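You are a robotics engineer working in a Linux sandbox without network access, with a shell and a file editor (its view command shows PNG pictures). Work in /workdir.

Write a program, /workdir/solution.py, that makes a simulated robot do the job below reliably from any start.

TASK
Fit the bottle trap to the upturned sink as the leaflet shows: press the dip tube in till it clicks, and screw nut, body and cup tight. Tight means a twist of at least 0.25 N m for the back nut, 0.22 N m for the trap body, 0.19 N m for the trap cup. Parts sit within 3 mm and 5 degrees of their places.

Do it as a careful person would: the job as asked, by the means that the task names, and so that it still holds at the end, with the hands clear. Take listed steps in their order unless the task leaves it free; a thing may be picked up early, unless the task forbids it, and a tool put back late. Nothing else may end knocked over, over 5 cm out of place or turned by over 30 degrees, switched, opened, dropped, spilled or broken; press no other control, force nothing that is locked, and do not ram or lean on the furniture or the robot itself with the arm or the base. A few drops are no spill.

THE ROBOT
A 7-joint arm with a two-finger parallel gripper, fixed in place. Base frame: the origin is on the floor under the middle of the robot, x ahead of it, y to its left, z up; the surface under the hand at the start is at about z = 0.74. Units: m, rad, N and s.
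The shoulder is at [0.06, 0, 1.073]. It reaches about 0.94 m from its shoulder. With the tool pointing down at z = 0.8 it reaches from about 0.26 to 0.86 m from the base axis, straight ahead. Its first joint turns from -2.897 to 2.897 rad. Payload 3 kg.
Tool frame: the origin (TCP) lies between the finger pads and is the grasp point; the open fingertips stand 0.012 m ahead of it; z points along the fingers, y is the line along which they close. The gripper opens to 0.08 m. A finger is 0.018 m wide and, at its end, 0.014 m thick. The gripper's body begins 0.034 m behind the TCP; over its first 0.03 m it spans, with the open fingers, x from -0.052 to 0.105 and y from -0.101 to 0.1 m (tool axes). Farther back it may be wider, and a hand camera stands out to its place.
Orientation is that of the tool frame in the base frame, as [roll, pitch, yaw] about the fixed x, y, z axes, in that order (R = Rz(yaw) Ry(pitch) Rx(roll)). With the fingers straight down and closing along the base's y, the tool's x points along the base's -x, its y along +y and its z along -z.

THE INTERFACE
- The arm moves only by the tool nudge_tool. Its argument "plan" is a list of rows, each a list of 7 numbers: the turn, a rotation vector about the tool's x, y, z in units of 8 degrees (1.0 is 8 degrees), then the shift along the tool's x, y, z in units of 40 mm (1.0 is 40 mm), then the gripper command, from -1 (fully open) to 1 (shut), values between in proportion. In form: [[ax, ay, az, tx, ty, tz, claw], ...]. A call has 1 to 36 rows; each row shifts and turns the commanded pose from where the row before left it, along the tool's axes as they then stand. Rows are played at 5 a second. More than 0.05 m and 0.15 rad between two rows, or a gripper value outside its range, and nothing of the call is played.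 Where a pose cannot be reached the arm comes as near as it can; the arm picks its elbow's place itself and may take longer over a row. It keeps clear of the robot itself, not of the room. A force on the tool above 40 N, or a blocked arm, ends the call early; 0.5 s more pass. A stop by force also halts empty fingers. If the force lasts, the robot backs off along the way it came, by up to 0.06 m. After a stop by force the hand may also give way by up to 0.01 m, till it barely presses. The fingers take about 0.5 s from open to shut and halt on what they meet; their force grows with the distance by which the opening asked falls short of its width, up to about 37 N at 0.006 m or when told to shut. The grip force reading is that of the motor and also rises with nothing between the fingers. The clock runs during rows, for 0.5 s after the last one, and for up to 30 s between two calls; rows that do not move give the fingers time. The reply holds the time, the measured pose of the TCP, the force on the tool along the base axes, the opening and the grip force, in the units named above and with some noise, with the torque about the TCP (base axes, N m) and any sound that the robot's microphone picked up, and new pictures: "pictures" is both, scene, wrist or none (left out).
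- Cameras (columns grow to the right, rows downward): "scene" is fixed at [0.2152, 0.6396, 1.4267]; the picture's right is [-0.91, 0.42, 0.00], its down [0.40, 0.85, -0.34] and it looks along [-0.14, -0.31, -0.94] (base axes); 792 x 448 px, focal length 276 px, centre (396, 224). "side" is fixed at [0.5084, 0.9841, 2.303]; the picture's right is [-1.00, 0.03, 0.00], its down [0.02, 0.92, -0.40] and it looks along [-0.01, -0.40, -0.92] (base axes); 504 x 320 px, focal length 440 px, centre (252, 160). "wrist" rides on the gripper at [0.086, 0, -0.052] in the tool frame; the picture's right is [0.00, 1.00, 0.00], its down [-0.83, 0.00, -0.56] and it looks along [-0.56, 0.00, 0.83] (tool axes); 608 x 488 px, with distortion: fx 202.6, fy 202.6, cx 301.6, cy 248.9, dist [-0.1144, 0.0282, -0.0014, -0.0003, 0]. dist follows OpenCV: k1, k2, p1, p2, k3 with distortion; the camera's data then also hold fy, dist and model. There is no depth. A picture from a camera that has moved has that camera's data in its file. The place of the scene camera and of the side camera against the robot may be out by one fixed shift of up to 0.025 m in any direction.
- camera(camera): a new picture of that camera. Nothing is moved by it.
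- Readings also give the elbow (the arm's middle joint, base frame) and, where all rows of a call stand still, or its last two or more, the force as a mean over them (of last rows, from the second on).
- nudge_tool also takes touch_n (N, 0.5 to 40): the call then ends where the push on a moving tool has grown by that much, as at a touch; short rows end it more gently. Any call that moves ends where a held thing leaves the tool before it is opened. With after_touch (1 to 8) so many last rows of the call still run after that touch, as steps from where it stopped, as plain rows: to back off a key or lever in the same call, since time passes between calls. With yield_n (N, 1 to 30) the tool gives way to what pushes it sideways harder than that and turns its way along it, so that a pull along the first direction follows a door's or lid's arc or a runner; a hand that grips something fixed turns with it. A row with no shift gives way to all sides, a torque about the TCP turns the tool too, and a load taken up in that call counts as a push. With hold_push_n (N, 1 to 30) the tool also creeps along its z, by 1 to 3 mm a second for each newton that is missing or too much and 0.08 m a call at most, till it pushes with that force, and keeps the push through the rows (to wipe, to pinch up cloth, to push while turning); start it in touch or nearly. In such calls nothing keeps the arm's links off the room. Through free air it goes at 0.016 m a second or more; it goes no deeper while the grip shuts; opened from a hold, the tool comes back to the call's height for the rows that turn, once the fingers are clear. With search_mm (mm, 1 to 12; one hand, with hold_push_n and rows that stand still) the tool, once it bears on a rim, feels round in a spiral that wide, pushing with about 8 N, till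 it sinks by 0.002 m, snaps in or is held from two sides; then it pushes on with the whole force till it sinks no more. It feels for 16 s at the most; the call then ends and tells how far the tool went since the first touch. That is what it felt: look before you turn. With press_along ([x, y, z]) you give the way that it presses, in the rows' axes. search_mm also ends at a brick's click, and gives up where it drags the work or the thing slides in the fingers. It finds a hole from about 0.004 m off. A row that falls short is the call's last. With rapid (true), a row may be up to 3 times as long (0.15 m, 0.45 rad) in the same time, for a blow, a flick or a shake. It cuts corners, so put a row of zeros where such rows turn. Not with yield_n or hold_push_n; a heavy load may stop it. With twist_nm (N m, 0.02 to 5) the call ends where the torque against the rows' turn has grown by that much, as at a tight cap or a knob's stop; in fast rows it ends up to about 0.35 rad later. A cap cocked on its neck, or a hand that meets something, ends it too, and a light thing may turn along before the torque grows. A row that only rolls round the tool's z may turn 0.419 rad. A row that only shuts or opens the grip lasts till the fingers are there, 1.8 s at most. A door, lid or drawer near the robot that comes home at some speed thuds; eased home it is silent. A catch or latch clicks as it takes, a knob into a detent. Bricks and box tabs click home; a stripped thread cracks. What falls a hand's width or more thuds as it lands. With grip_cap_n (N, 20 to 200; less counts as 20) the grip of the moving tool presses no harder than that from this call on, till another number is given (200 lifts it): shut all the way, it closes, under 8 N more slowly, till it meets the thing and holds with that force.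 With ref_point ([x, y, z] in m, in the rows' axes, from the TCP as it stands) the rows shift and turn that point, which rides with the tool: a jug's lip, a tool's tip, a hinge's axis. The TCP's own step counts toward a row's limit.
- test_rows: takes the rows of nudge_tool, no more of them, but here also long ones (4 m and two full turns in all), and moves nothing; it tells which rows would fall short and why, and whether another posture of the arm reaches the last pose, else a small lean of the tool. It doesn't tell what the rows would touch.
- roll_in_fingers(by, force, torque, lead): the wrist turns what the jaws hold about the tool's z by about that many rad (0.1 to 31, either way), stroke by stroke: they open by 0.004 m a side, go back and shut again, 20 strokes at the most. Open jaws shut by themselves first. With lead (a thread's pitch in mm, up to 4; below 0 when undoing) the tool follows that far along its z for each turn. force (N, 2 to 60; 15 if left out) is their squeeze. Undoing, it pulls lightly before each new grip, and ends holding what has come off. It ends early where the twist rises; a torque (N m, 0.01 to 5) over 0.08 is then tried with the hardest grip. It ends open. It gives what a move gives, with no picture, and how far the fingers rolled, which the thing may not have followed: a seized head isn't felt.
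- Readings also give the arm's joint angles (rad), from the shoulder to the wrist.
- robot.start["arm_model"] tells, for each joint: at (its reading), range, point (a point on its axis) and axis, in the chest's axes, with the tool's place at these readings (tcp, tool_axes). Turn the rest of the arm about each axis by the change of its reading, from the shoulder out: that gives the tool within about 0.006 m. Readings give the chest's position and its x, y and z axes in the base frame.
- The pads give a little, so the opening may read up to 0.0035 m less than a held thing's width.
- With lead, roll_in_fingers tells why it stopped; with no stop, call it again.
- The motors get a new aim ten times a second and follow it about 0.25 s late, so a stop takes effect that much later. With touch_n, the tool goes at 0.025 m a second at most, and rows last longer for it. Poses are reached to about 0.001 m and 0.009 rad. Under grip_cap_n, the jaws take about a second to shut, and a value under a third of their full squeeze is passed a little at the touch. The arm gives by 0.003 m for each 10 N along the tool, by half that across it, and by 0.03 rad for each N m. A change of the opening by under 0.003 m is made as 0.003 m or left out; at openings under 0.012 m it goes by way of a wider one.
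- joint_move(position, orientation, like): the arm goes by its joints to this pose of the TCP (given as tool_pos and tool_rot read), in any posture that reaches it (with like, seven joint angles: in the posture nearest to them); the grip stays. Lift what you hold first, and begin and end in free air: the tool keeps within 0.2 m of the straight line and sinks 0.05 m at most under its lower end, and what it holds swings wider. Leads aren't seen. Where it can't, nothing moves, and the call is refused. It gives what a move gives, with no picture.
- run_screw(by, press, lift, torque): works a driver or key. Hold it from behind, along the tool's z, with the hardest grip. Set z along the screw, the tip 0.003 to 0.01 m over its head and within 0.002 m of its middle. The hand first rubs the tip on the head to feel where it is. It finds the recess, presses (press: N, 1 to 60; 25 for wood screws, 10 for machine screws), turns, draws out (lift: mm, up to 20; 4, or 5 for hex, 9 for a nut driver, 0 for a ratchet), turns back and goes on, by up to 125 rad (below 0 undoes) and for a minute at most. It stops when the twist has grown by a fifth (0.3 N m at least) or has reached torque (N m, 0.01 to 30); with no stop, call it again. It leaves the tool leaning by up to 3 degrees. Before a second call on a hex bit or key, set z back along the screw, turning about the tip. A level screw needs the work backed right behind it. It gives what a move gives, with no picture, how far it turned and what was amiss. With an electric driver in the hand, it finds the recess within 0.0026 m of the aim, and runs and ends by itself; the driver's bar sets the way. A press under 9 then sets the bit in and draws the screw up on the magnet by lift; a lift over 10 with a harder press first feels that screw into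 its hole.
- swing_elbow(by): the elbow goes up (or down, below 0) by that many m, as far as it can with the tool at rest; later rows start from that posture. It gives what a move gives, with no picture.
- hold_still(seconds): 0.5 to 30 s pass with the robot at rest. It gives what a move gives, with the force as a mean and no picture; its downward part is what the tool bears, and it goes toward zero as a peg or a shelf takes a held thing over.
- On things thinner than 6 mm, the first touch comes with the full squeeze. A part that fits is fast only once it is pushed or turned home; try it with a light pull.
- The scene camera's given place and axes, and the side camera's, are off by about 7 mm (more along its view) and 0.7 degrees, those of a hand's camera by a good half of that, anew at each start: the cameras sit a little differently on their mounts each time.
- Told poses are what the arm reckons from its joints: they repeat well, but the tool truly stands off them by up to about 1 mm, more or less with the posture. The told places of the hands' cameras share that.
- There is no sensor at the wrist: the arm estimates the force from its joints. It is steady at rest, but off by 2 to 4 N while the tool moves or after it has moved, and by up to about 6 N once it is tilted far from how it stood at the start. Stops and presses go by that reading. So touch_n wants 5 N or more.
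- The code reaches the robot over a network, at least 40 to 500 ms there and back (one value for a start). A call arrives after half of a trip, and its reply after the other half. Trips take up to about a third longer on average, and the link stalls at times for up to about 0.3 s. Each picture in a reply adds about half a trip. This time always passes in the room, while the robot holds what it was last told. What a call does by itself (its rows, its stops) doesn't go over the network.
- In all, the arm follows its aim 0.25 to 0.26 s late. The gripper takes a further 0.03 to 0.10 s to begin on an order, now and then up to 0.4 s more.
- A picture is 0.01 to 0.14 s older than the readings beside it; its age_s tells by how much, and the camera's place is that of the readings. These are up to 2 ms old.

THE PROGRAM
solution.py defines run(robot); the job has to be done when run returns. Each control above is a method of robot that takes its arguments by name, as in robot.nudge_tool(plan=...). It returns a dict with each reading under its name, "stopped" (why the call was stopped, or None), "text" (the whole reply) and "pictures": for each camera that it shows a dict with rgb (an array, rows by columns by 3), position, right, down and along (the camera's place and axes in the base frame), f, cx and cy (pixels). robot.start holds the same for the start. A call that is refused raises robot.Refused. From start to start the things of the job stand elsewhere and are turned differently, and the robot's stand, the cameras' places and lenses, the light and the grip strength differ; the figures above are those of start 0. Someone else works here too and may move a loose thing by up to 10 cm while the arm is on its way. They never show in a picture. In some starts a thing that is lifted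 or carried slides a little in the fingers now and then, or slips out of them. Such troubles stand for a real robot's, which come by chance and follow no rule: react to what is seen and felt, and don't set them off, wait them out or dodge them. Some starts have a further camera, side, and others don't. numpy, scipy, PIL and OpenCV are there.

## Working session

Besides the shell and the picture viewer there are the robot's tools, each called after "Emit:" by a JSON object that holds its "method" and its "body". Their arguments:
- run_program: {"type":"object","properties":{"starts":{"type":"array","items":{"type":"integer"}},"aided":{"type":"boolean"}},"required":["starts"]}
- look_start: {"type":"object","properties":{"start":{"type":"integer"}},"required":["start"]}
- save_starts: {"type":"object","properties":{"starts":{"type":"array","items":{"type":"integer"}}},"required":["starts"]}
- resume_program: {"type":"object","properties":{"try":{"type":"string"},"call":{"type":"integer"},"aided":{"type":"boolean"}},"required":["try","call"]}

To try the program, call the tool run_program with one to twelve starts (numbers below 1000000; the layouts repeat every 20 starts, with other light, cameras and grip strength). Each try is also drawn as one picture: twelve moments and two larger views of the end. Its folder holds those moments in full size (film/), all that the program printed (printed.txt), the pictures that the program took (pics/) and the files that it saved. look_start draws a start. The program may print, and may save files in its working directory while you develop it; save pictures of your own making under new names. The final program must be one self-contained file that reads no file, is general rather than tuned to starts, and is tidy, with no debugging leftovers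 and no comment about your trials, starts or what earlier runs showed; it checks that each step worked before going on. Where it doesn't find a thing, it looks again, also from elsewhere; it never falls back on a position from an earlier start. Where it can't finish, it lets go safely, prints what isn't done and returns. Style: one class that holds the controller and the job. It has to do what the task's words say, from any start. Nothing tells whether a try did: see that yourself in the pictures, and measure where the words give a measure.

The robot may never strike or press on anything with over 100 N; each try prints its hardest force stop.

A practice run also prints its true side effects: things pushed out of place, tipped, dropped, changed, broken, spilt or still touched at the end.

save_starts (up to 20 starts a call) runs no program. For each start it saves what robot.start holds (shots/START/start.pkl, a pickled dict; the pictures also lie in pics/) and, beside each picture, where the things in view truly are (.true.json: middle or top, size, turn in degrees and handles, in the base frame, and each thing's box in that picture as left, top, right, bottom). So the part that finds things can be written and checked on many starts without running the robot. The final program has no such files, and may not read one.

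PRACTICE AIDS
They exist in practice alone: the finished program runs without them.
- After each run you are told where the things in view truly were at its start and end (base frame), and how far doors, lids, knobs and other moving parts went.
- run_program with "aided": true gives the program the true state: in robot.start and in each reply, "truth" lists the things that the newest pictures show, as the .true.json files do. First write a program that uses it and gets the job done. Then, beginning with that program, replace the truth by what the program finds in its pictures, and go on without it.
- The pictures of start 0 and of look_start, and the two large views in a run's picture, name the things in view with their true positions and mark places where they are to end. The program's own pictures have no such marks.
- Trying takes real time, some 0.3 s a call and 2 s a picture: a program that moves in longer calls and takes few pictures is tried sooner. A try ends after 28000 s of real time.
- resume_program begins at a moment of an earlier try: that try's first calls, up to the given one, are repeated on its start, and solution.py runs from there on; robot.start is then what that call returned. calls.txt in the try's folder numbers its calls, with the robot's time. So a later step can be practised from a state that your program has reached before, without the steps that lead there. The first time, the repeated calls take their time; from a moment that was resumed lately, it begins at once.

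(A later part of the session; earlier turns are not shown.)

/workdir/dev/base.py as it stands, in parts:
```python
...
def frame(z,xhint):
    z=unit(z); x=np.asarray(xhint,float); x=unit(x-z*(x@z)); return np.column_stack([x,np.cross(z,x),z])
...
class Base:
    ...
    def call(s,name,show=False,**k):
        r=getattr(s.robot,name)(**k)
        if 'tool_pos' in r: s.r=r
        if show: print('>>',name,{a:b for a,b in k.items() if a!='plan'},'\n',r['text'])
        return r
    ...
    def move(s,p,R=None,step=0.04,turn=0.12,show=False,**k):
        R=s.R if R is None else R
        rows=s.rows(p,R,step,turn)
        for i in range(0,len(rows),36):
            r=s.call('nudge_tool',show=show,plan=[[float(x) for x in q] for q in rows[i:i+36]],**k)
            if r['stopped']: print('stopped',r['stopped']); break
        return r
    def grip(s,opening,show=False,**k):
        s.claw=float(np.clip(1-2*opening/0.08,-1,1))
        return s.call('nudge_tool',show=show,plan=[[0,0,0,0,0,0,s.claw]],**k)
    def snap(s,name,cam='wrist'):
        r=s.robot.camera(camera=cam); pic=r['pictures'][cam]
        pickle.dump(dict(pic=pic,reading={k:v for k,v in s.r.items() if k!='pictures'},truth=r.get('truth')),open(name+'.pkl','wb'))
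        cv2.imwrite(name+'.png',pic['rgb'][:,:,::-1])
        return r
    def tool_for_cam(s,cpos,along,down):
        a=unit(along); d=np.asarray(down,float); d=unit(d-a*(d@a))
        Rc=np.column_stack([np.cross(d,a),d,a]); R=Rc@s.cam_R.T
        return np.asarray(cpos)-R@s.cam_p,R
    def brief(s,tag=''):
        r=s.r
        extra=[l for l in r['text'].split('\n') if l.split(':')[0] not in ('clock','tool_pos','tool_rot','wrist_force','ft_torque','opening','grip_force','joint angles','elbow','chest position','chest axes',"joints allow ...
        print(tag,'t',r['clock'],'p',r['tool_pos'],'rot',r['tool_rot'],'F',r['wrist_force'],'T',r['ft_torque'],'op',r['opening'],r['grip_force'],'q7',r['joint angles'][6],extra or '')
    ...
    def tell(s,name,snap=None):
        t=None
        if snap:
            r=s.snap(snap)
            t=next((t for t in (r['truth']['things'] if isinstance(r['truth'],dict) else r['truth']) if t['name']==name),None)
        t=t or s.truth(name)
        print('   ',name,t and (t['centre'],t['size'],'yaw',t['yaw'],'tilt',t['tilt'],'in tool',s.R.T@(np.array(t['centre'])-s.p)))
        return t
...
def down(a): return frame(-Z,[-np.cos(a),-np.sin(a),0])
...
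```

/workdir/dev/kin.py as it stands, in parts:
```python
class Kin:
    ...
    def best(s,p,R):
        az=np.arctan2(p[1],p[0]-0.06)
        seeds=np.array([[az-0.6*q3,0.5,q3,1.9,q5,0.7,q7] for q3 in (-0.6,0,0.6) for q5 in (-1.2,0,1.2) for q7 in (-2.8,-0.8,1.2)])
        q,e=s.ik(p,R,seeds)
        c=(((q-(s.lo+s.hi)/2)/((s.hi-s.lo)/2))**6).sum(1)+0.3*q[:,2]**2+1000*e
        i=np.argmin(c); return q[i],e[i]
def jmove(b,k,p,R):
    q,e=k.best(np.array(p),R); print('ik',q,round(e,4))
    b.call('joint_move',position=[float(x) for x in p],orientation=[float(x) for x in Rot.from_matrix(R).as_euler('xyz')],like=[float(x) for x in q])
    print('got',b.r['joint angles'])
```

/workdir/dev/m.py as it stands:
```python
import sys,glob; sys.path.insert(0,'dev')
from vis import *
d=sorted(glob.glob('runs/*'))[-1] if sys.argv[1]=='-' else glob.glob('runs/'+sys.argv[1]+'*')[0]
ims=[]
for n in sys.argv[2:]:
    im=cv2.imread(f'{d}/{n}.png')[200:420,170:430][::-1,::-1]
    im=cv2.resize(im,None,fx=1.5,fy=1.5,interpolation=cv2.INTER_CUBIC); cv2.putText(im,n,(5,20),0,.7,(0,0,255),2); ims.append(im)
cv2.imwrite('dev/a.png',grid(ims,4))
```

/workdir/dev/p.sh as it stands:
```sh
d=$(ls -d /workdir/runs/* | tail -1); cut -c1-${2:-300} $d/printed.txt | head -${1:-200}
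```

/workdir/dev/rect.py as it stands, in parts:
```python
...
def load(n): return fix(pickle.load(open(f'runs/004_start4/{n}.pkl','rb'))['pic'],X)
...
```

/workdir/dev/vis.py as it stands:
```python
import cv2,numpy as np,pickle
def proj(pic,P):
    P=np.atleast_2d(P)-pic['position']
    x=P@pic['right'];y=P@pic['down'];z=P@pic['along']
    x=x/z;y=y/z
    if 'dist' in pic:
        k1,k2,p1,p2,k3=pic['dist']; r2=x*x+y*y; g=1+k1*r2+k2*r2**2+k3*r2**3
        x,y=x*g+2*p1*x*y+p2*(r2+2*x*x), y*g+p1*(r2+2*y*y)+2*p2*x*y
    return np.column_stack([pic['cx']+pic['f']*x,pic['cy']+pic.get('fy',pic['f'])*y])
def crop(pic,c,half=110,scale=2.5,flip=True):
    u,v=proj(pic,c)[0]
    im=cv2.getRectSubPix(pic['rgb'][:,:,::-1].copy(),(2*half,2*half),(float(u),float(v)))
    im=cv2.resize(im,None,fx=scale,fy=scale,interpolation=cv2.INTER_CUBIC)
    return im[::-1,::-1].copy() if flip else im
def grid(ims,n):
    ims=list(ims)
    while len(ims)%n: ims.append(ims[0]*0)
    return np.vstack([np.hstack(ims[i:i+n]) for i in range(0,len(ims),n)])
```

```bash
cd /workdir; sh dev/p.sh 60 260;  cat runs/017_start13/calls.txt | tail -3
```

```text
grip t 370.0 p [0.4289, 0.2276, 0.9664] rot [3.138, 0.003, -0.611] F [-0.2, 0.7, 0.3] T [-0.06, 0.13, -0.2] op 0.0454 27.2 q7 -1.95 ['mean force: [-0.24, 0.66, 0.3]']
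turn t 379.4 p [0.4297, 0.2272, 0.9651] rot [3.14, -0.004, 2.187] F [-0.7, -4.4, 9.5] T [-0.06, 0.08, 0.0] op 0.0454 27.3 q7 1.464 
[([0.431, 0.214, 0.917], -81.0, 0), ([0.429, 0.227, 0.807], -76.0, 0)]
grip t 385.4 p [0.4292, 0.2277, 0.9649] rot [3.137, -0.003, -0.635] F [3.9, 1.4, -0.1] T [-0.25, 0.34, -0.16] op 0.0458 27.4 q7 -1.93 ['mean force: [3.06, 1.55, -0.34]']
turn t 393.6 p [0.4293, 0.2278, 0.9634] rot [3.133, 0.002, 2.159] F [-1.0, -1.3, 9.4] T [0.06, -0.17, 0.01] op 0.0458 27.2 q7 1.485 
[([0.429, 0.241, 0.915], 91.0, 0), ([0.429, 0.228, 0.807], -76.0, 0)]
grip t 399.6 p [0.4288, 0.228, 0.9629] rot [3.136, 0.003, -0.646] F [0.1, -0.2, 1.3] T [0.02, 0.1, -0.09] op 0.0451 27.5 q7 -1.937 ['mean force: [0.21, -0.09, 1.21]']
turn t 405.7 p [0.4294, 0.2274, 0.9616] rot [3.138, -0.002, 2.155] F [-0.3, -1.2, 9.5] T [-0.09, 0.18, -0.02] op 0.0448 26.1 q7 1.48 
[([0.425, 0.214, 0.914], -105.0, 0), ([0.429, 0.228, 0.807], -76.0, 0)]
grip t 411.8 p [0.4294, 0.2276, 0.9616] rot [-3.14, 0.0, -0.655] F [2.3, 0.7, -0.5] T [-0.14, 0.11, -0.12] op 0.0454 27.6 q7 -1.934 ['mean force: [1.5, 0.77, 0.13]']
turn t 420.0 p [0.429, 0.2283, 0.9603] rot [3.14, -0.002, 2.143] F [-1.0, 2.0, 9.9] T [-0.13, 0.34, -0.03] op 0.0454 27.3 q7 1.487 
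[([0.437, 0.239, 0.913], 55.0, 0), ([0.429, 0.228, 0.807], -76.0, 0)]
grip t 426.0 p [0.4291, 0.228, 0.9605] rot [-3.135, 0.0, -0.656] F [-0.3, 0.4, 0.6] T [-0.01, -0.01, -0.01] op 0.0458 27.2 q7 -1.939 ['mean force: [-0.34, 0.28, 0.71]']
turn t 432.1 p [0.4295, 0.2273, 0.9592] rot [3.138, 0.0, 2.14] F [0.4, -1.4, 9.1] T [-0.06, 0.27, -0.07] op 0.0458 27.4 q7 1.487 
[([0.418, 0.22, 0.912], -144.0, 0), ([0.429, 0.228, 0.807], -76.0, 0)]
grip t 438.2 p [0.4292, 0.2278, 0.9591] rot [3.14, -0.004, -0.658] F [3.5, 1.0, 0.6] T [-0.1, 0.18, -0.12] op 0.0445 27.2 q7 -1.932 ['mean force: [2.61, 1.19, 0.66]']
turn t 446.0 p [0.4291, 0.228, 0.9578] rot [3.138, 0.0, 2.138] F [-2.3, -1.0, 9.9] T [-0.05, 0.22, 0.04] op 0.0445 27.0 q7 1.489 
[([0.442, 0.232, 0.91], 18.0, 0), ([0.429, 0.228, 0.807], -76.0, 0)]
grip t 452.1 p [0.4288, 0.2279, 0.958] rot [-3.141, 0.0, -0.66] F [-1.8, 0.6, 0.4] T [-0.07, -0.12, -0.08] op 0.0458 26.7 q7 -1.939 ['mean force: [-1.64, 0.75, 0.44]']
turn t 458.3 p [0.4295, 0.2276, 0.9566] rot [3.138, 0.004, 2.136] F [-1.4, -3.0, 11.9] T [0.0, 0.14, -0.11] op 0.0458 26.9 q7 1.492 
[([0.415, 0.228, 0.909], 179.0, 0), ([0.429, 0.228, 0.807], -76.0, 0)]
grip t 464.3 p [0.429, 0.2281, 0.9563] rot [-3.138, 0.002, -0.658] F [-0.5, 0.8, 0.8] T [0.06, 0.02, -0.18] op 0.0454 27.1 q7 -1.946 ['mean force: [-0.29, 1.15, 0.93]']
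turn t 466.2 p [0.4294, 0.2276, 0.9558] rot [-3.14, 0.0, -1.021] F [0.0, 0.6, 0.1] T [-0.13, 0.09, -0.1] op 0.0451 26.2 q7 -1.585 ['stopped in row 7: the torque grew by the amount asked; the commanded pose is now the measured one']
[([0.416, 0.232, 0.909], 162.0, 0), ([0.429, 0.228, 0.807], -76.0, 0)]
-1.045 0.1 [([0.416, 0.232, 0.909], 162.0, 0), ([0.429, 0.228, 0.807], -76.0, 0)] None
-1.064 0.11 [([0.416, 0.232, 0.909], 162.0, 0), ([0.429, 0.228, 0.807], -76.0, 0)] None
-1.091 0.13 [([0.416, 0.232, 0.909], 160.0, 0), ([0.429, 0.228, 0.807], -76.0, 0)] None
-1.117 0.19 [([0.416, 0.233, 0.909], 159.0, 0), ([0.429, 0.228, 0.807], -76.0, 0)] None
-1.145 0.22 [([0.416, 0.233, 0.909], 157.0, 0), ([0.429, 0.228, 0.807], -76.0, 0)] None
-1.175 0.23 [([0.416, 0.233, 0.909], 156.0, 0), ([0.429, 0.228, 0.807], -76.0, 0)] None
-1.204 0.24 [([0.417, 0.234, 0.909], 154.0, 0), ([0.429, 0.228, 0.807], -76.0, 0)] None
-1.231 0.31 [([0.417, 0.234, 0.909], 153.0, 0), ([0.429, 0.228, 0.807], -76.0, 0)] None
    trap body ([0.417, 0.234, 0.909], [0.084, 0.057, 0.096], 'yaw', 153.0, 'tilt', 0, 'in tool', array([-0.0094,  0.0096,  0.0911]))
351 479.2 s nudge_tool
352 480.1 s nudge_tool
353 480.2 s camera
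```

```bash
cd /workdir; tail -12 runs/017_start13/calls.txt; cat > dev/e14.py <<'EOF'
def run(robot):
    b=Base(robot); k=Kin(robot.start); b.claw=1; name='trap body'
    def T():
        t={t['name']:t for t in robot.camera(camera='scene')['truth']}; return [(t[n]['centre'][2],t[n]['yaw']) for n in (name,'upturned steel sink') if n in t]
    for i in range(22):
        r=b.call('nudge_tool',plan=[[0,0,0.3,0,0,0,1]]*1+[[0,0,0,0,0,0,1]]*3,hold_push_n=18); print(r['tool_rot'][2],r['ft_torque'],T(),[l for l in r['text'].split('\n') if 'sound' in l or 'hear' in l or 'crack' in l])
        if r['ft_torque'][2]>1.1: break
    print(r.keys())
    b.grip(0.06); b.move(b.p+[0,0,0.05]); b.tell(name,'b2')
EOF
cat dev/base.py dev/kin.py dev/e14.py > solution.py
```

```text
342 472.1 s camera
343 473.4 s nudge_tool
344 473.5 s camera
345 474.9 s nudge_tool
346 474.9 s camera
347 476.3 s nudge_tool
348 476.4 s camera
349 477.8 s nudge_tool
350 477.8 s camera
351 479.2 s nudge_tool
352 480.1 s nudge_tool
353 480.2 s camera
```

Emit:
{"method": "resume_program", "body": {"try": "017_start13", "call": 350, "aided": true}}

```text
start 13: the program ran to its end; ended at 506 s after 39 calls; force stops 0; side effects: none; picture: runs/018_start13/film.png
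truly, at the start (base frame, m): upturned steel sink middle [0.441, 0.226, 0.807], turned -72.0 degrees; rubber seal middle [0.265, 0.466, 0.762], turned -38.0 degrees; plastic washer middle [0.179, 0.534, 0.762], turned -38.0 degrees; stepped gasket middle [0.155, 0.464, 0.757], turned 29.0 degrees; back nut middle [0.346, 0.503, 0.759], turned 29.0 degrees; trap body middle [0.7, 0.087, 0.777], turned -141.0 degrees; dip tube middle [0.61, 0.051, 0.765], turned -96.0 degrees; trap cup middle [0.855, 0.025, 0.778], turned -68.0 degrees; parts board middle [0.213, 0.488, 0.75], turned -38.0 degrees
truly, at the end (base frame, m): upturned steel sink middle [0.429, 0.231, 0.807], turned -78.0 degrees; rubber seal middle [0.429, 0.231, 0.83], turned -55.0 degrees; plastic washer middle [0.428, 0.231, 0.835], turned -84.0 degrees; back nut middle [0.429, 0.231, 0.844], turned 0.0 degrees; trap body middle [0.418, 0.239, 0.909], turned 145.0 degrees; dip tube middle [0.61, 0.046, 0.764], turned -96.0 degrees; trap cup middle [0.855, 0.025, 0.778], turned -68.0 degrees; leaflet middle [0.675, 0.516, 0.873], turned -40.0 degrees; parts board middle [0.704, 0.039, 0.761], turned -45.0 degrees; parts board middle [0.213, 0.488, 0.75], turned -38.0 degrees
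-1.271 [-0.2, 0.29, 0.34] [(0.909, 151.0), (0.807, -76.0)] []
-1.309 [-0.18, 0.31, 0.4] [(0.909, 148.0), (0.807, -76.0)] []
-1.353 [-0.21, 0.37, 0.43] [(0.909, 147.0), (0.807, -76.0)] []
-1.374 [-0.09, 0.35, 0.86] [(0.909, 147.0), (0.807, -76.0)] []
-1.419 [-0.18, 0.4, 0.93] [(0.909, 147.0), (0.807, -76.0)] []
-1.459 [-0.13, 0.32, 0.98] [(0.909, 146.0), (0.807, -78.0)] []
-1.496 [-0.14, 0.3, 0.94] [(0.909, 146.0), (0.807, -78.0)] []
-1.546 [-0.06, 0.25, 0.92] [(0.909, 146.0), (0.807, -78.0)] []
-1.59 [-0.12, 0.36, 0.78] [(0.909, 146.0), (0.807, -78.0)] []
-1.633 [-0.03, 0.2, 0.84] [(0.909, 146.0), (0.807, -78.0)] []
-1.679 [-0.12, 0.33, 0.8] [(0.909, 146.0), (0.807, -78.0)] []
-1.721 [-0.24, 0.37, 0.6] [(0.909, 146.0), (0.807, -78.0)] []
-1.761 [-0.16, 0.39, 0.76] [(0.909, 146.0), (0.807, -78.0)] []
-1.805 [-0.27, 0.36, 0.69] [(0.909, 145.0), (0.807, -78.0)] []
-1.852 [-0.14, 0.28, 0.42] [(0.909, 145.0), (0.807, -78.0)] []
-1.894 [-0.05, 0.23, 0.55] [(0.909, 145.0), (0.807, -78.0)] []
-1.925 [-0.07, 0.21, 0.82] [(0.909, 145.0), (0.807, -78.0)] []
-1.955 [-0.03, 0.15, 1.18] [(0.909, 145.0), (0.807, -78.0)] []
dict_keys(['stopped', 'text', 'clock', 'tool_pos', 'tool_rot', 'wrist_force', 'mean force', 'ft_torque', 'opening', 'grip_force', 'joint angles', 'elbow', "joints allow a turn about the tool's z of", 'chest position', 'chest axes', 'truth', 'pictures'])
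    trap body ([0.418, 0.239, 0.909], [0.084, 0.057, 0.096], 'yaw', 145.0, 'tilt', 0, 'in tool', array([-0.0053,  0.0143,  0.0894]))
```

```bash
cd /workdir; cat > dev/e15.py <<'EOF'
def run(robot):
    b=Base(robot); k=Kin(robot.start); b.claw=1-2*0.06/0.08; name='dip tube'
    top=np.array([0.429,0.228,0.957])
    b.move(top+[0,0,0.12])
    p,R=b.tool_for_cam(top+[0,0,0.12],-Z,[0.87,0.5,0]); jmove(b,k,p,R); b.snap('in0')
    p,R=b.tool_for_cam(top+[0.012,0,0.12],-Z,[0.87,0.5,0]); b.move(p,R); b.snap('in1')
    b.move(b.p+[0,0,0.05]); b.grip(0.045)
    yaw=np.radians(-96); c=np.array([0.61,0.046,0.764])
    for ax in (np.array([np.cos(yaw),np.sin(yaw),0]),):
        phi=np.radians(60); zt=-np.cos(phi)*ax-np.sin(phi)*Z
        R=frame(zt,Z); g=c+ax*0.040+Z*0.003
    jmove(b,k,g-zt*0.06+Z*0.22,R); b.move(g-zt*0.06,R); print(b.tell(name,'t0'))
EOF
cat dev/base.py dev/kin.py dev/e15.py > solution.py
```

```text
(no output)
```

Emit:
{"method": "resume_program", "body": {"try": "017_start13", "call": 353, "aided": true}}

```text
start 13: the program ran to its end; ended at 491 s after 10 calls; force stops 0; side effects: none; picture: runs/019_start13/film.png
truly, at the start (base frame, m): upturned steel sink middle [0.441, 0.226, 0.807], turned -72.0 degrees; rubber seal middle [0.265, 0.466, 0.762], turned -38.0 degrees; plastic washer middle [0.179, 0.534, 0.762], turned -38.0 degrees; stepped gasket middle [0.155, 0.464, 0.757], turned 29.0 degrees; back nut middle [0.346, 0.503, 0.759], turned 29.0 degrees; trap body middle [0.7, 0.087, 0.777], turned -141.0 degrees; dip tube middle [0.61, 0.051, 0.765], turned -96.0 degrees; trap cup middle [0.855, 0.025, 0.778], turned -68.0 degrees; parts board middle [0.213, 0.488, 0.75], turned -38.0 degrees
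truly, at the end (base frame, m): upturned steel sink middle [0.429, 0.228, 0.807], turned -76.0 degrees; rubber seal middle [0.429, 0.227, 0.83], turned -54.0 degrees; back nut middle [0.429, 0.228, 0.844], turned 1.0 degrees; trap body middle [0.417, 0.234, 0.909], turned 153.0 degrees; dip tube middle [0.61, 0.046, 0.764], turned -96.0 degrees; trap cup middle [0.855, 0.025, 0.778], turned -68.0 degrees; parts board middle [0.704, 0.039, 0.761], turned -45.0 degrees
ik [0.533  0.2487 0.0146 1.9348 0.0134 1.5554 0.0238] 0.0
got [0.518, 0.251, 0.03, 1.934, 0.01, 1.555, 0.026]
ik [-0.0542  0.0543 -0.1409  2.1165  0.6002  1.1049  1.168 ] 0.0
got [0.012, 0.054, -0.209, 2.117, 0.602, 1.105, 1.168]
    dip tube ([0.61, 0.046, 0.764], [0.026, 0.026, 0.098], 'yaw', -96.0, 'tilt', 90, 'in tool', array([ 0.0325, -0.0001,  0.0822]))
{'name': 'dip tube', 'centre': [0.61, 0.046, 0.764], 'size': [0.026, 0.026, 0.098], 'yaw': -96.0, 'tilt': 90, 'foot_top_z': [0.747, 0.781]}
```

```bash
cd /workdir; python3 - <<'EOF'
import sys; sys.path.insert(0,'dev')
from vis import *
ims=[]
for n in ('in0','in1'):
    d=pickle.load(open(f'runs/019_start13/{n}.pkl','rb'))
    im=crop(d['pic'],[0.429,0.228,0.957],61,4); ims.append((255*(im/255.)**0.6).astype('uint8'))
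ims.append(cv2.imread('runs/019_start13/t0.png')[::-1,60:548][:,::-1])
cv2.imwrite('dev/b.png',grid(ims,3))
EOF
```

```text
(no output)
```

View /workdir/dev/b.png

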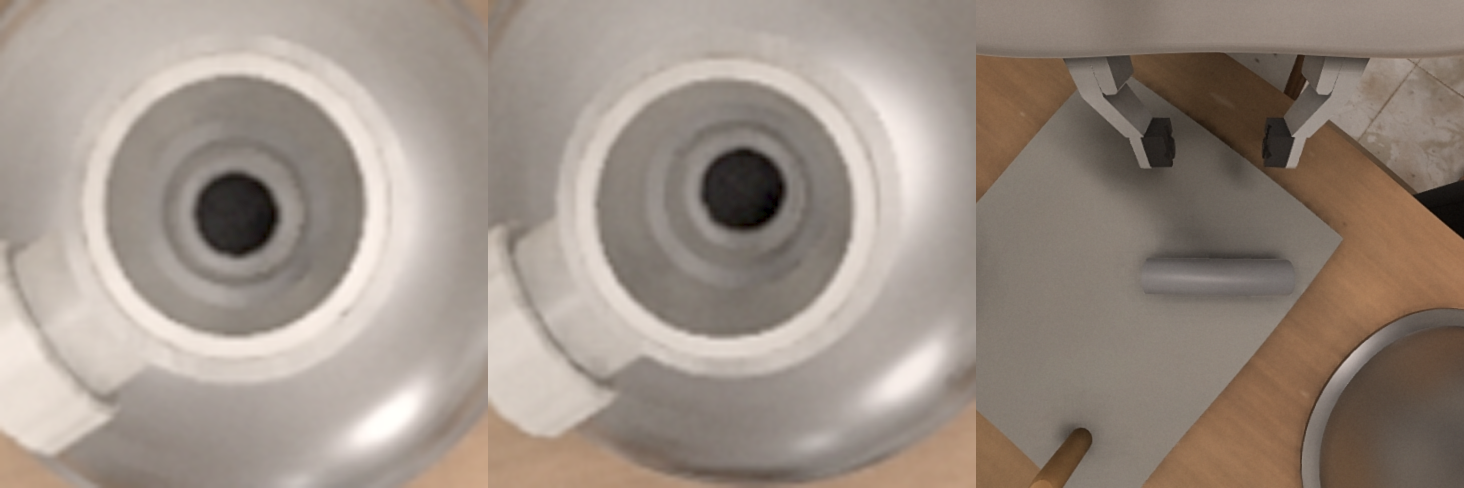

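```bash
cd /workdir; cat > dev/e15.py <<'EOF'
def snd(r): return [l for l in r['text'].split('\n') if l.split(':')[0] not in ('clock','tool_pos','tool_rot','wrist_force','ft_torque','opening','grip_force','joint angles','elbow','chest position','chest axes',"joints allow a turn about the tool's z of",'mean force')]
def run(robot):
    b=Base(robot); k=Kin(robot.start); b.claw=1-2*0.045/0.08; name='dip tube'
    top=np.array([0.429,0.228,0.957])
    b.move(b.p+[0,0,0.1])
    yaw=np.radians(174); c=np.array([0.61,0.046,0.764])
    ax=np.array([np.cos(yaw),np.sin(yaw),0])
    phi=np.radians(50); zt=-np.cos(phi)*ax-np.sin(phi)*Z
    R=frame(zt,Z); g=c+ax*0.040+Z*0.004
    jmove(b,k,g-zt*0.06+Z*0.1,R); b.move(g-zt*0.06,R); b.tell(name,'t0')
    b.move(g,R,step=0.005,touch_n=6); b.brief('at'); b.tell(name,'t1'); b.grip(0); b.brief('grip'); b.tell(name,'t2')
    b.move(g+Z*0.3,R); b.tell(name,'t3')
    o=c-ax*0.049; M=frame(ax,-Z); best=None
    for a in np.radians(np.arange(0,360,30)):
        N=frame(Z,[np.cos(a),np.sin(a),0])@M.T; p=top+N@(g-o); q,e=k.best(p,N@R)
        c=(((q-(k.lo+k.hi)/2)/((k.hi-k.lo)/2))**6).sum()+1000*e
        if best is None or c<best[0]: best=(c,p,N@R)
    _,p,R=best
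    jmove(b,k,p+Z*0.04,R); b.move(p+Z*0.005,R); t=b.tell(name,'t4')
    d=top-t['centre']; d[2]=0; b.move(b.p+d,R); b.tell(name)
    b.move(b.p-Z*0.035,R,step=0.005,touch_n=5); b.brief('in'); b.tell(name,'t5')
    b.move(b.p-Z*0.04,R,step=0.001,touch_n=5); b.brief('in'); b.tell(name,'t6')
EOF
cat dev/base.py dev/kin.py dev/e15.py > solution.py; tail -2 runs/019_start13/calls.txt
```

```text
362 491.0 s nudge_tool
363 491.0 s camera
```

Emit:
{"method": "resume_program", "body": {"try": "019_start13", "call": 363, "aided": true}}

```text
start 13: the program ran to its end; ended at 518 s after 19 calls; force stops 0; side effects: tr tube is still touched; picture: runs/020_start13/film.png
truly, at the start (base frame, m): upturned steel sink middle [0.441, 0.226, 0.807], turned -72.0 degrees; rubber seal middle [0.265, 0.466, 0.762], turned -38.0 degrees; plastic washer middle [0.179, 0.534, 0.762], turned -38.0 degrees; stepped gasket middle [0.155, 0.464, 0.757], turned 29.0 degrees; back nut middle [0.346, 0.503, 0.759], turned 29.0 degrees; trap body middle [0.7, 0.087, 0.777], turned -141.0 degrees; dip tube middle [0.61, 0.051, 0.765], turned -96.0 degrees; trap cup middle [0.855, 0.025, 0.778], turned -68.0 degrees; parts board middle [0.213, 0.488, 0.75], turned -38.0 degrees
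truly, at the end (base frame, m): upturned steel sink middle [0.429, 0.228, 0.807], turned -76.0 degrees; rubber seal middle [0.429, 0.227, 0.83], turned -54.0 degrees; plastic washer middle [0.428, 0.228, 0.835], turned -83.0 degrees; back nut middle [0.429, 0.228, 0.844], turned 1.0 degrees; trap body middle [0.417, 0.234, 0.909], turned 153.0 degrees; dip tube middle [0.43, 0.228, 0.955], turned -53.0 degrees; trap cup middle [0.855, 0.025, 0.778], turned -68.0 degrees; leaflet middle [0.675, 0.516, 0.873], turned -40.0 degrees; parts board middle [0.704, 0.039, 0.761], turned -45.0 degrees; parts board middle [0.213, 0.488, 0.75], turned -38.0 degrees
ik [ 0.0423  0.0516 -0.0207  2.4795 -2.375   0.1158 -0.6655] 0.0
got [0.127, 0.052, -0.106, 2.475, -2.384, 0.108, -0.656]
    dip tube ([0.61, 0.046, 0.764], [0.026, 0.026, 0.098], 'yaw', -96.0, 'tilt', 90, 'in tool', array([0.0281, 0.0004, 0.0882]))
at t 501.5 p [0.5706, 0.0498, 0.7684] rot [-3.14, -0.696, -0.105] F [1.6, -0.2, 1.6] T [-0.06, 0.32, 0.02] op 0.0445 0.0 q7 -0.3 
    dip tube ([0.61, 0.046, 0.764], [0.026, 0.026, 0.098], 'yaw', -96.0, 'tilt', 90, 'in tool', array([ 0.0276, -0.0003,  0.0288]))
grip t 502.5 p [0.5702, 0.0498, 0.7685] rot [-3.14, -0.704, -0.112] F [1.3, -0.6, 2.1] T [-0.02, 0.38, 0.13] op 0.0234 27.0 q7 -0.297 ['mean force: [1.58, -0.47, 2.07]']
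    dip tube ([0.61, 0.046, 0.764], [0.026, 0.026, 0.098], 'yaw', -97.0, 'tilt', 90, 'in tool', array([ 0.0276, -0.0006,  0.0293]))
    dip tube ([0.611, 0.048, 1.063], [0.026, 0.026, 0.098], 'yaw', -95.0, 'tilt', 90, 'in tool', array([0.0279, 0.0001, 0.029 ]))
ik [ 0.2748  0.0082 -0.0086  2.0758  0.5831  1.7259 -2.465 ] 0.0
got [0.372, 0.01, -0.106, 2.073, 0.585, 1.73, -2.468]
    dip tube ([0.428, 0.228, 1.01], [0.026, 0.026, 0.098], 'yaw', -53.0, 'tilt', 179, 'in tool', array([0.028 , 0.0002, 0.03  ]))
    dip tube ([0.43, 0.228, 1.011], [0.026, 0.026, 0.098], 'yaw', -53.0, 'tilt', 179, 'in tool', array([ 0.0273, -0.0005,  0.0289]))
in t 511.7 p [0.434, 0.2253, 1.0154] rot [-3.14, 0.874, -0.52] F [-1.5, 1.9, 2.2] T [-0.06, 0.05, 0.27] op 0.0234 27.3 q7 -2.553 
    dip tube ([0.43, 0.228, 0.976], [0.026, 0.026, 0.098], 'yaw', -53.0, 'tilt', 179, 'in tool', array([ 0.0271, -0.0003,  0.029 ]))
stopped stopped in row 26: the force on the tool changed by as much as was asked; the commanded pose now lies on the row's line, as far along as the tool got
in t 517.6 p [0.4336, 0.2251, 0.9948] rot [3.141, 0.872, -0.52] F [0.9, 1.6, 2.4] T [-0.11, 0.18, 0.23] op 0.0234 27.0 q7 -2.58 ["stopped in row 26: the force on the tool changed by as much as was asked; the commanded pose now lies on the row's line, as far along as the tool got"]
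    dip tube ([0.43, 0.228, 0.955], [0.026, 0.026, 0.098], 'yaw', -53.0, 'tilt', 179, 'in tool', array([ 0.0275, -0.0007,  0.0291]))
```

```bash
cd /workdir; python3 dev/m.py - t0 t1 t2 t3 t4 t5 t6; tail -2 runs/020_start13/calls.txt
```

```text
381 517.6 s nudge_tool
382 517.7 s camera
```

View /workdir/dev/a.png

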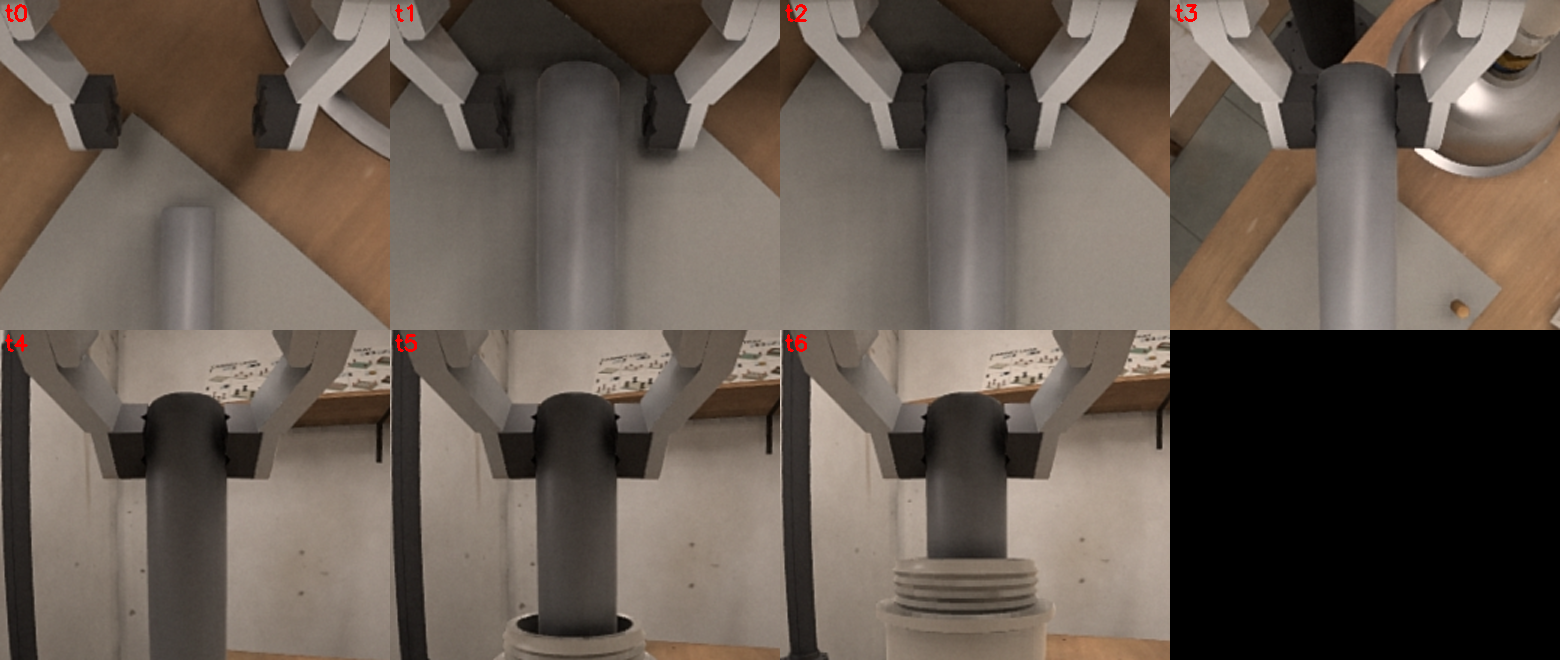

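```bash
cd /workdir; cat > dev/e16.py <<'EOF'
def run(robot):
    b=Base(robot); k=Kin(robot.start); b.claw=1; name='dip tube'
    al=[float(x) for x in b.R.T@-Z]
    for f in (6,10,14,18,22,26):
        b.call('nudge_tool',plan=[[0,0,0,0,0,0,1]]*8,hold_push_n=f,press_along=al); b.brief('press'); b.tell(name)
    b.tell(name,'t7')
EOF
cat dev/base.py dev/kin.py dev/e16.py > solution.py
```

```text
(no output)
```

Emit:
{"method": "resume_program", "body": {"try": "020_start13", "call": 382, "aided": true}}

```text
start 13: the program ran to its end; ended at 531 s after 13 calls; force stops 0; side effects: tr tube is still touched; picture: runs/021_start13/film.png
truly, at the start (base frame, m): upturned steel sink middle [0.441, 0.226, 0.807], turned -72.0 degrees; rubber seal middle [0.265, 0.466, 0.762], turned -38.0 degrees; plastic washer middle [0.179, 0.534, 0.762], turned -38.0 degrees; stepped gasket middle [0.155, 0.464, 0.757], turned 29.0 degrees; back nut middle [0.346, 0.503, 0.759], turned 29.0 degrees; trap body middle [0.7, 0.087, 0.777], turned -141.0 degrees; dip tube middle [0.61, 0.051, 0.765], turned -96.0 degrees; trap cup middle [0.855, 0.025, 0.778], turned -68.0 degrees; parts board middle [0.213, 0.488, 0.75], turned -38.0 degrees
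truly, at the end (base frame, m): upturned steel sink middle [0.429, 0.228, 0.807], turned -76.0 degrees; rubber seal middle [0.429, 0.227, 0.83], turned -54.0 degrees; plastic washer middle [0.428, 0.228, 0.835], turned -83.0 degrees; back nut middle [0.429, 0.228, 0.844], turned 1.0 degrees; trap body middle [0.417, 0.234, 0.909], turned 153.0 degrees; dip tube middle [0.43, 0.228, 0.955], turned -53.0 degrees; trap cup middle [0.855, 0.025, 0.778], turned -68.0 degrees; leaflet middle [0.675, 0.516, 0.873], turned -40.0 degrees; parts board middle [0.704, 0.039, 0.761], turned -45.0 degrees; parts board middle [0.213, 0.488, 0.75], turned -38.0 degrees
press t 519.9 p [0.4337, 0.225, 0.9946] rot [-3.14, 0.875, -0.52] F [0.4, 1.5, 5.2] T [-0.1, 0.2, 0.22] op 0.0234 27.3 q7 -2.58 ['mean force: [0.32, 1.49, 5.29]']
    dip tube ([0.43, 0.228, 0.955], [0.026, 0.026, 0.098], 'yaw', -53.0, 'tilt', 179, 'in tool', array([ 0.0274, -0.0007,  0.029 ]))
press t 522.1 p [0.4338, 0.225, 0.9946] rot [-3.14, 0.875, -0.52] F [-1.0, 1.4, 11.0] T [-0.14, 0.24, 0.22] op 0.0234 26.7 q7 -2.58 ['mean force: [-0.68, 1.31, 10.04]']
    dip tube ([0.43, 0.228, 0.955], [0.026, 0.026, 0.098], 'yaw', -53.0, 'tilt', 179, 'in tool', array([ 0.0273, -0.0007,  0.0291]))
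press t 524.3 p [0.4335, 0.225, 0.9946] rot [-3.138, 0.873, -0.518] F [0.0, 0.7, 13.4] T [-0.13, 0.2, 0.18] op 0.0234 27.1 q7 -2.581 ['mean force: [-0.21, 0.8, 13.04]']
    dip tube ([0.43, 0.228, 0.955], [0.026, 0.026, 0.098], 'yaw', -53.0, 'tilt', 179, 'in tool', array([ 0.0274, -0.0008,  0.0289]))
press t 526.5 p [0.4339, 0.225, 0.9946] rot [-3.14, 0.876, -0.518] F [-2.0, 1.6, 17.0] T [-0.08, 0.24, 0.2] op 0.0234 27.0 q7 -2.581 ['mean force: [-1.73, 0.84, 17.6]']
    dip tube ([0.43, 0.228, 0.955], [0.026, 0.026, 0.098], 'yaw', -53.0, 'tilt', 179, 'in tool', array([ 0.0273, -0.0006,  0.0291]))
press t 528.8 p [0.4338, 0.2251, 0.9945] rot [-3.136, 0.872, -0.516] F [-2.1, 1.1, 21.7] T [-0.1, 0.19, 0.18] op 0.0234 26.9 q7 -2.581 ['mean force: [-2.58, 1.4, 21.3]']
    dip tube ([0.43, 0.228, 0.955], [0.026, 0.026, 0.098], 'yaw', -53.0, 'tilt', 179, 'in tool', array([ 0.0272, -0.0005,  0.029 ]))
press t 531.0 p [0.434, 0.2254, 0.9945] rot [-3.136, 0.872, -0.516] F [-2.4, 1.1, 24.7] T [-0.1, 0.2, 0.2] op 0.0234 27.6 q7 -2.581 ['mean force: [-2.51, 1.02, 25.33]']
    dip tube ([0.43, 0.228, 0.955], [0.026, 0.026, 0.098], 'yaw', -53.0, 'tilt', 180, 'in tool', array([ 0.0272, -0.0001,  0.0291]))
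    dip tube ([0.43, 0.228, 0.955], [0.026, 0.026, 0.098], 'yaw', -53.0, 'tilt', 180, 'in tool', array([ 0.0272, -0.0001,  0.0291]))
```

```bash
cd /workdir; cat > dev/e16.py <<'EOF'
def run(robot):
    b=Base(robot); k=Kin(robot.start); b.claw=1; name='dip tube'
    al=[float(x) for x in b.R.T@-Z]
    b.call('nudge_tool',plan=[[0,0,0,0,0,0,1]]*5,hold_push_n=10,press_along=al,search_mm=4); b.brief('search'); b.tell(name)
    for f in (10,14,18,22,26):
        b.call('nudge_tool',plan=[[0,0,0,0,0,0,1]]*8,hold_push_n=f,press_along=al); b.brief('press'); b.tell(name)
    b.tell(name,'t7')
EOF
cat dev/base.py dev/kin.py dev/e16.py > solution.py
```

```text
(no output)
```

Emit:
{"method": "resume_program", "body": {"try": "020_start13", "call": 382, "aided": true}}

```text
start 13: the program ran to its end; ended at 535 s after 13 calls; force stops 0; side effects: tr tube is still touched; picture: runs/022_start13/film.png
truly, at the start (base frame, m): upturned steel sink middle [0.441, 0.226, 0.807], turned -72.0 degrees; rubber seal middle [0.265, 0.466, 0.762], turned -38.0 degrees; plastic washer middle [0.179, 0.534, 0.762], turned -38.0 degrees; stepped gasket middle [0.155, 0.464, 0.757], turned 29.0 degrees; back nut middle [0.346, 0.503, 0.759], turned 29.0 degrees; trap body middle [0.7, 0.087, 0.777], turned -141.0 degrees; dip tube middle [0.61, 0.051, 0.765], turned -96.0 degrees; trap cup middle [0.855, 0.025, 0.778], turned -68.0 degrees; parts board middle [0.213, 0.488, 0.75], turned -38.0 degrees
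truly, at the end (base frame, m): upturned steel sink middle [0.429, 0.228, 0.807], turned -76.0 degrees; rubber seal middle [0.429, 0.227, 0.83], turned -54.0 degrees; plastic washer middle [0.428, 0.228, 0.835], turned -83.0 degrees; back nut middle [0.429, 0.228, 0.844], turned 1.0 degrees; trap body middle [0.417, 0.234, 0.909], turned 153.0 degrees; dip tube middle [0.429, 0.227, 0.936], turned -53.0 degrees; trap cup middle [0.855, 0.025, 0.778], turned -68.0 degrees; parts board middle [0.704, 0.039, 0.761], turned -45.0 degrees; leaflet middle [0.675, 0.516, 0.873], turned -40.0 degrees; parts board middle [0.213, 0.488, 0.75], turned -38.0 degrees
search t 523.6 p [0.4329, 0.2238, 0.9757] rot [-3.117, 0.878, -0.503] F [-1.6, 1.9, 2.8] T [-0.1, 0.13, 0.07] op 0.0234 26.7 q7 -2.618 ['mean force: [-0.9, 2.12, 8.09]', 'the tool went since the first touch: [-0.0009, -0.0014, -0.0188]', 'stopped in row 5: it sank and bears again, or is held from two sides; the commanded pose is now the measured one']
    dip tube ([0.429, 0.227, 0.936], [0.026, 0.026, 0.098], 'yaw', -53.0, 'tilt', 178, 'in tool', array([ 0.0274, -0.0002,  0.0292]))
press t 525.8 p [0.4332, 0.2239, 0.9756] rot [-3.122, 0.879, -0.506] F [-2.7, 1.5, 8.6] T [-0.21, 0.28, 0.07] op 0.0234 26.8 q7 -2.616 ['mean force: [-2.5, 1.57, 9.14]']
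    dip tube ([0.429, 0.227, 0.936], [0.026, 0.026, 0.098], 'yaw', -53.0, 'tilt', 179, 'in tool', array([ 0.0272, -0.0001,  0.0293]))
press t 528.0 p [0.4333, 0.224, 0.9756] rot [-3.123, 0.881, -0.506] F [-3.9, 1.3, 14.4] T [-0.22, 0.29, 0.06] op 0.0234 27.0 q7 -2.616 ['mean force: [-3.59, 1.38, 13.67]']
    dip tube ([0.429, 0.227, 0.936], [0.026, 0.026, 0.098], 'yaw', -53.0, 'tilt', 179, 'in tool', array([0.0272, 0.    , 0.0292]))
press t 530.2 p [0.4336, 0.2241, 0.9756] rot [-3.123, 0.881, -0.506] F [-4.3, 1.5, 17.1] T [-0.22, 0.32, 0.08] op 0.0234 27.0 q7 -2.616 ['mean force: [-4.23, 1.45, 17.09]']
    dip tube ([0.429, 0.227, 0.936], [0.026, 0.026, 0.098], 'yaw', -53.0, 'tilt', 179, 'in tool', array([0.0271, 0.0002, 0.0294]))
press t 532.4 p [0.4335, 0.2241, 0.9756] rot [-3.113, 0.88, -0.499] F [-1.9, 2.7, 19.3] T [-0.04, 0.26, 0.09] op 0.0234 27.2 q7 -2.62 ['mean force: [-4.16, 1.75, 21.44]']
    dip tube ([0.429, 0.227, 0.936], [0.026, 0.026, 0.098], 'yaw', -53.0, 'tilt', 179, 'in tool', array([0.0271, 0.0004, 0.0293]))
press t 534.7 p [0.4338, 0.2243, 0.9755] rot [-3.113, 0.88, -0.501] F [-3.7, 2.6, 24.7] T [-0.13, 0.24, 0.07] op 0.0234 27.3 q7 -2.62 ['mean force: [-4.2, 2.03, 24.9]']
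    dip tube ([0.429, 0.227, 0.936], [0.026, 0.026, 0.098], 'yaw', -53.0, 'tilt', 179, 'in tool', array([0.0269, 0.0008, 0.0294]))
    dip tube ([0.429, 0.227, 0.936], [0.026, 0.026, 0.098], 'yaw', -53.0, 'tilt', 179, 'in tool', array([0.0269, 0.0008, 0.0294]))
```

```bash
cd /workdir; cat runs/022_start13/calls.txt | tail -15; cat > dev/e16.py <<'EOF'
def run(robot):
    b=Base(robot); k=Kin(robot.start); b.claw=1; name='dip tube'
    print(b.r['text'])
    for i in range(6):
        b.move(b.p+Z*0.002,step=0.001); b.brief('pull'); b.tell(name)
    b.move(b.p-Z*0.02,step=0.001,touch_n=8); b.brief('push'); b.tell(name)
    b.grip(0.05); b.move(b.p-b.R[:,2]*0.04); b.move(b.p+Z*0.04); b.tell(name)
    top=np.array([0.429,0.228,0.985]); R=down(np.radians(30))
    jmove(b,k,top+Z*0.05,R); b.grip(0.012); b.move(top+Z*0.018,R); b.move(top,R,step=0.001,touch_n=5); b.brief('on'); b.tell(name,'t8')
    for f in (15,22,30):
        b.call('nudge_tool',plan=[[0,0,0,0,0,0,b.claw]]*8,hold_push_n=f); b.brief('press'); b.tell(name)
    b.move(b.p-Z*0.016,step=0.001); b.brief('hard'); b.tell(name)
EOF
cat dev/base.py dev/kin.py dev/e16.py > solution.py
```

```text
381 517.6 s nudge_tool
382 517.7 s camera
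383 523.6 s nudge_tool
384 523.6 s camera
385 525.8 s nudge_tool
386 525.8 s camera
387 528.0 s nudge_tool
388 528.0 s camera
389 530.2 s nudge_tool
390 530.3 s camera
391 532.4 s nudge_tool
392 532.5 s camera
393 534.7 s nudge_tool
394 534.7 s camera
395 534.8 s camera
```

Emit:
{"method": "resume_program", "body": {"try": "022_start13", "call": 383, "aided": true}}

```text
start 13: the program ran to its end; ended at 555 s after 31 calls; force stops 1, the hardest at 42 N; side effects: tr tube is still touched; picture: runs/023_start13/film.png
truly, at the start (base frame, m): upturned steel sink middle [0.441, 0.226, 0.807], turned -72.0 degrees; rubber seal middle [0.265, 0.466, 0.762], turned -38.0 degrees; plastic washer middle [0.179, 0.534, 0.762], turned -38.0 degrees; stepped gasket middle [0.155, 0.464, 0.757], turned 29.0 degrees; back nut middle [0.346, 0.503, 0.759], turned 29.0 degrees; trap body middle [0.7, 0.087, 0.777], turned -141.0 degrees; dip tube middle [0.61, 0.051, 0.765], turned -96.0 degrees; trap cup middle [0.855, 0.025, 0.778], turned -68.0 degrees; parts board middle [0.213, 0.488, 0.75], turned -38.0 degrees
truly, at the end (base frame, m): upturned steel sink middle [0.429, 0.228, 0.807], turned -76.0 degrees; rubber seal middle [0.429, 0.227, 0.83], turned -54.0 degrees; plastic washer middle [0.428, 0.228, 0.835], turned -83.0 degrees; back nut middle [0.429, 0.228, 0.844], turned 1.0 degrees; trap body middle [0.417, 0.234, 0.909], turned 153.0 degrees; dip tube middle [0.429, 0.229, 0.936], turned -53.0 degrees; trap cup middle [0.855, 0.025, 0.778], turned -68.0 degrees; leaflet middle [0.675, 0.516, 0.873], turned -40.0 degrees; parts board middle [0.704, 0.039, 0.761], turned -45.0 degrees; parts board middle [0.213,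 0.488, 0.75], turned -38.0 degrees
the tool got"]
    dip tube ([0.429, 0.227, 0.936], [0.026, 0.026, 0.098], 'yaw', -53.0, 'tilt', 179, 'in tool', array([0.0277, 0.0002, 0.0293]))
    dip tube ([0.429, 0.228, 0.936], [0.026, 0.026, 0.098], 'yaw', -52.0, 'tilt', 180, 'in tool', array([ 0.0579, -0.0009,  0.0952]))
ik [ 0.5978 -0.2993 -0.0429  2.4933 -0.0156  0.9475  0.0423] 0.0
got [0.567, -0.298, -0.014, 2.492, -0.005, 0.948, 0.033]
stopped stopped in row 9: the force on the tool changed by as much as was asked; the commanded pose now lies on the row's line, as far along as the tool got
on t 545.9 p [0.4286, 0.2285, 0.9976] rot [-3.141, 0.0, -2.616] F [-0.2, 0.7, 1.2] T [-0.12, 0.09, -0.03] op 0.0122 0.1 q7 0.031 ["stopped in row 9: the force on the tool changed by as much as was asked; the commanded pose now lies on the row's line, as far along as the tool got"]
    dip tube ([0.429, 0.228, 0.936], [0.026, 0.026, 0.098], 'yaw', -52.0, 'tilt', 180, 'in tool', array([-0.0001, -0.0006,  0.0616]))
press t 548.1 p [0.4288, 0.2286, 0.9975] rot [-3.141, 0.003, -2.616] F [-1.0, 0.4, 12.9] T [-0.1, 0.2, -0.06] op 0.0122 0.0 q7 0.031 ['mean force: [-1.7, 0.2, 13.77]']
    dip tube ([0.429, 0.228, 0.936], [0.026, 0.026, 0.098], 'yaw', -52.0, 'tilt', 180, 'in tool', array([ 0.0003, -0.0006,  0.0615]))
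press t 550.3 p [0.4291, 0.2286, 0.9975] rot [-3.141, 0.005, -2.616] F [-2.2, -0.5, 21.9] T [-0.12, 0.32, -0.04] op 0.0122 0.2 q7 0.031 ['mean force: [-2.24, -0.14, 21.37]']
    dip tube ([0.429, 0.228, 0.936], [0.026, 0.026, 0.098], 'yaw', -52.0, 'tilt', 180, 'in tool', array([ 0.0007, -0.0004,  0.0615]))
press t 552.6 p [0.4297, 0.2288, 0.9974] rot [3.142, 0.007, -2.616] F [-3.1, -1.5, 28.6] T [-0.2, 0.36, -0.04] op 0.0122 0.3 q7 0.03 ['mean force: [-3.16, -1.37, 29.06]']
    dip tube ([0.429, 0.228, 0.936], [0.026, 0.026, 0.098], 'yaw', -52.0, 'tilt', 179, 'in tool', array([ 0.0014, -0.0003,  0.0614]))
stopped stopped in row 7: the force on the tool passed its limit at 42 N (the readings are from after the stop); the commanded pose is now the measured one
hard t 554.6 p [0.4316, 0.2294, 0.9975] rot [3.142, 0.007, -2.616] F [-0.5, 0.3, 3.1] T [-0.08, 0.04, -0.14] op 0.0122 0.3 q7 0.03 ['stops so far: 1, the hardest at 42 N', 'stopped in row 7: the force on the tool passed its limit at 42 N (the readings are from after the stop); the commanded pose is now the measured one']
    dip tube ([0.429, 0.229, 0.936], [0.026, 0.026, 0.098], 'yaw', -53.0, 'tilt', 180, 'in tool', array([0.0029, 0.001 , 0.0615]))
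```

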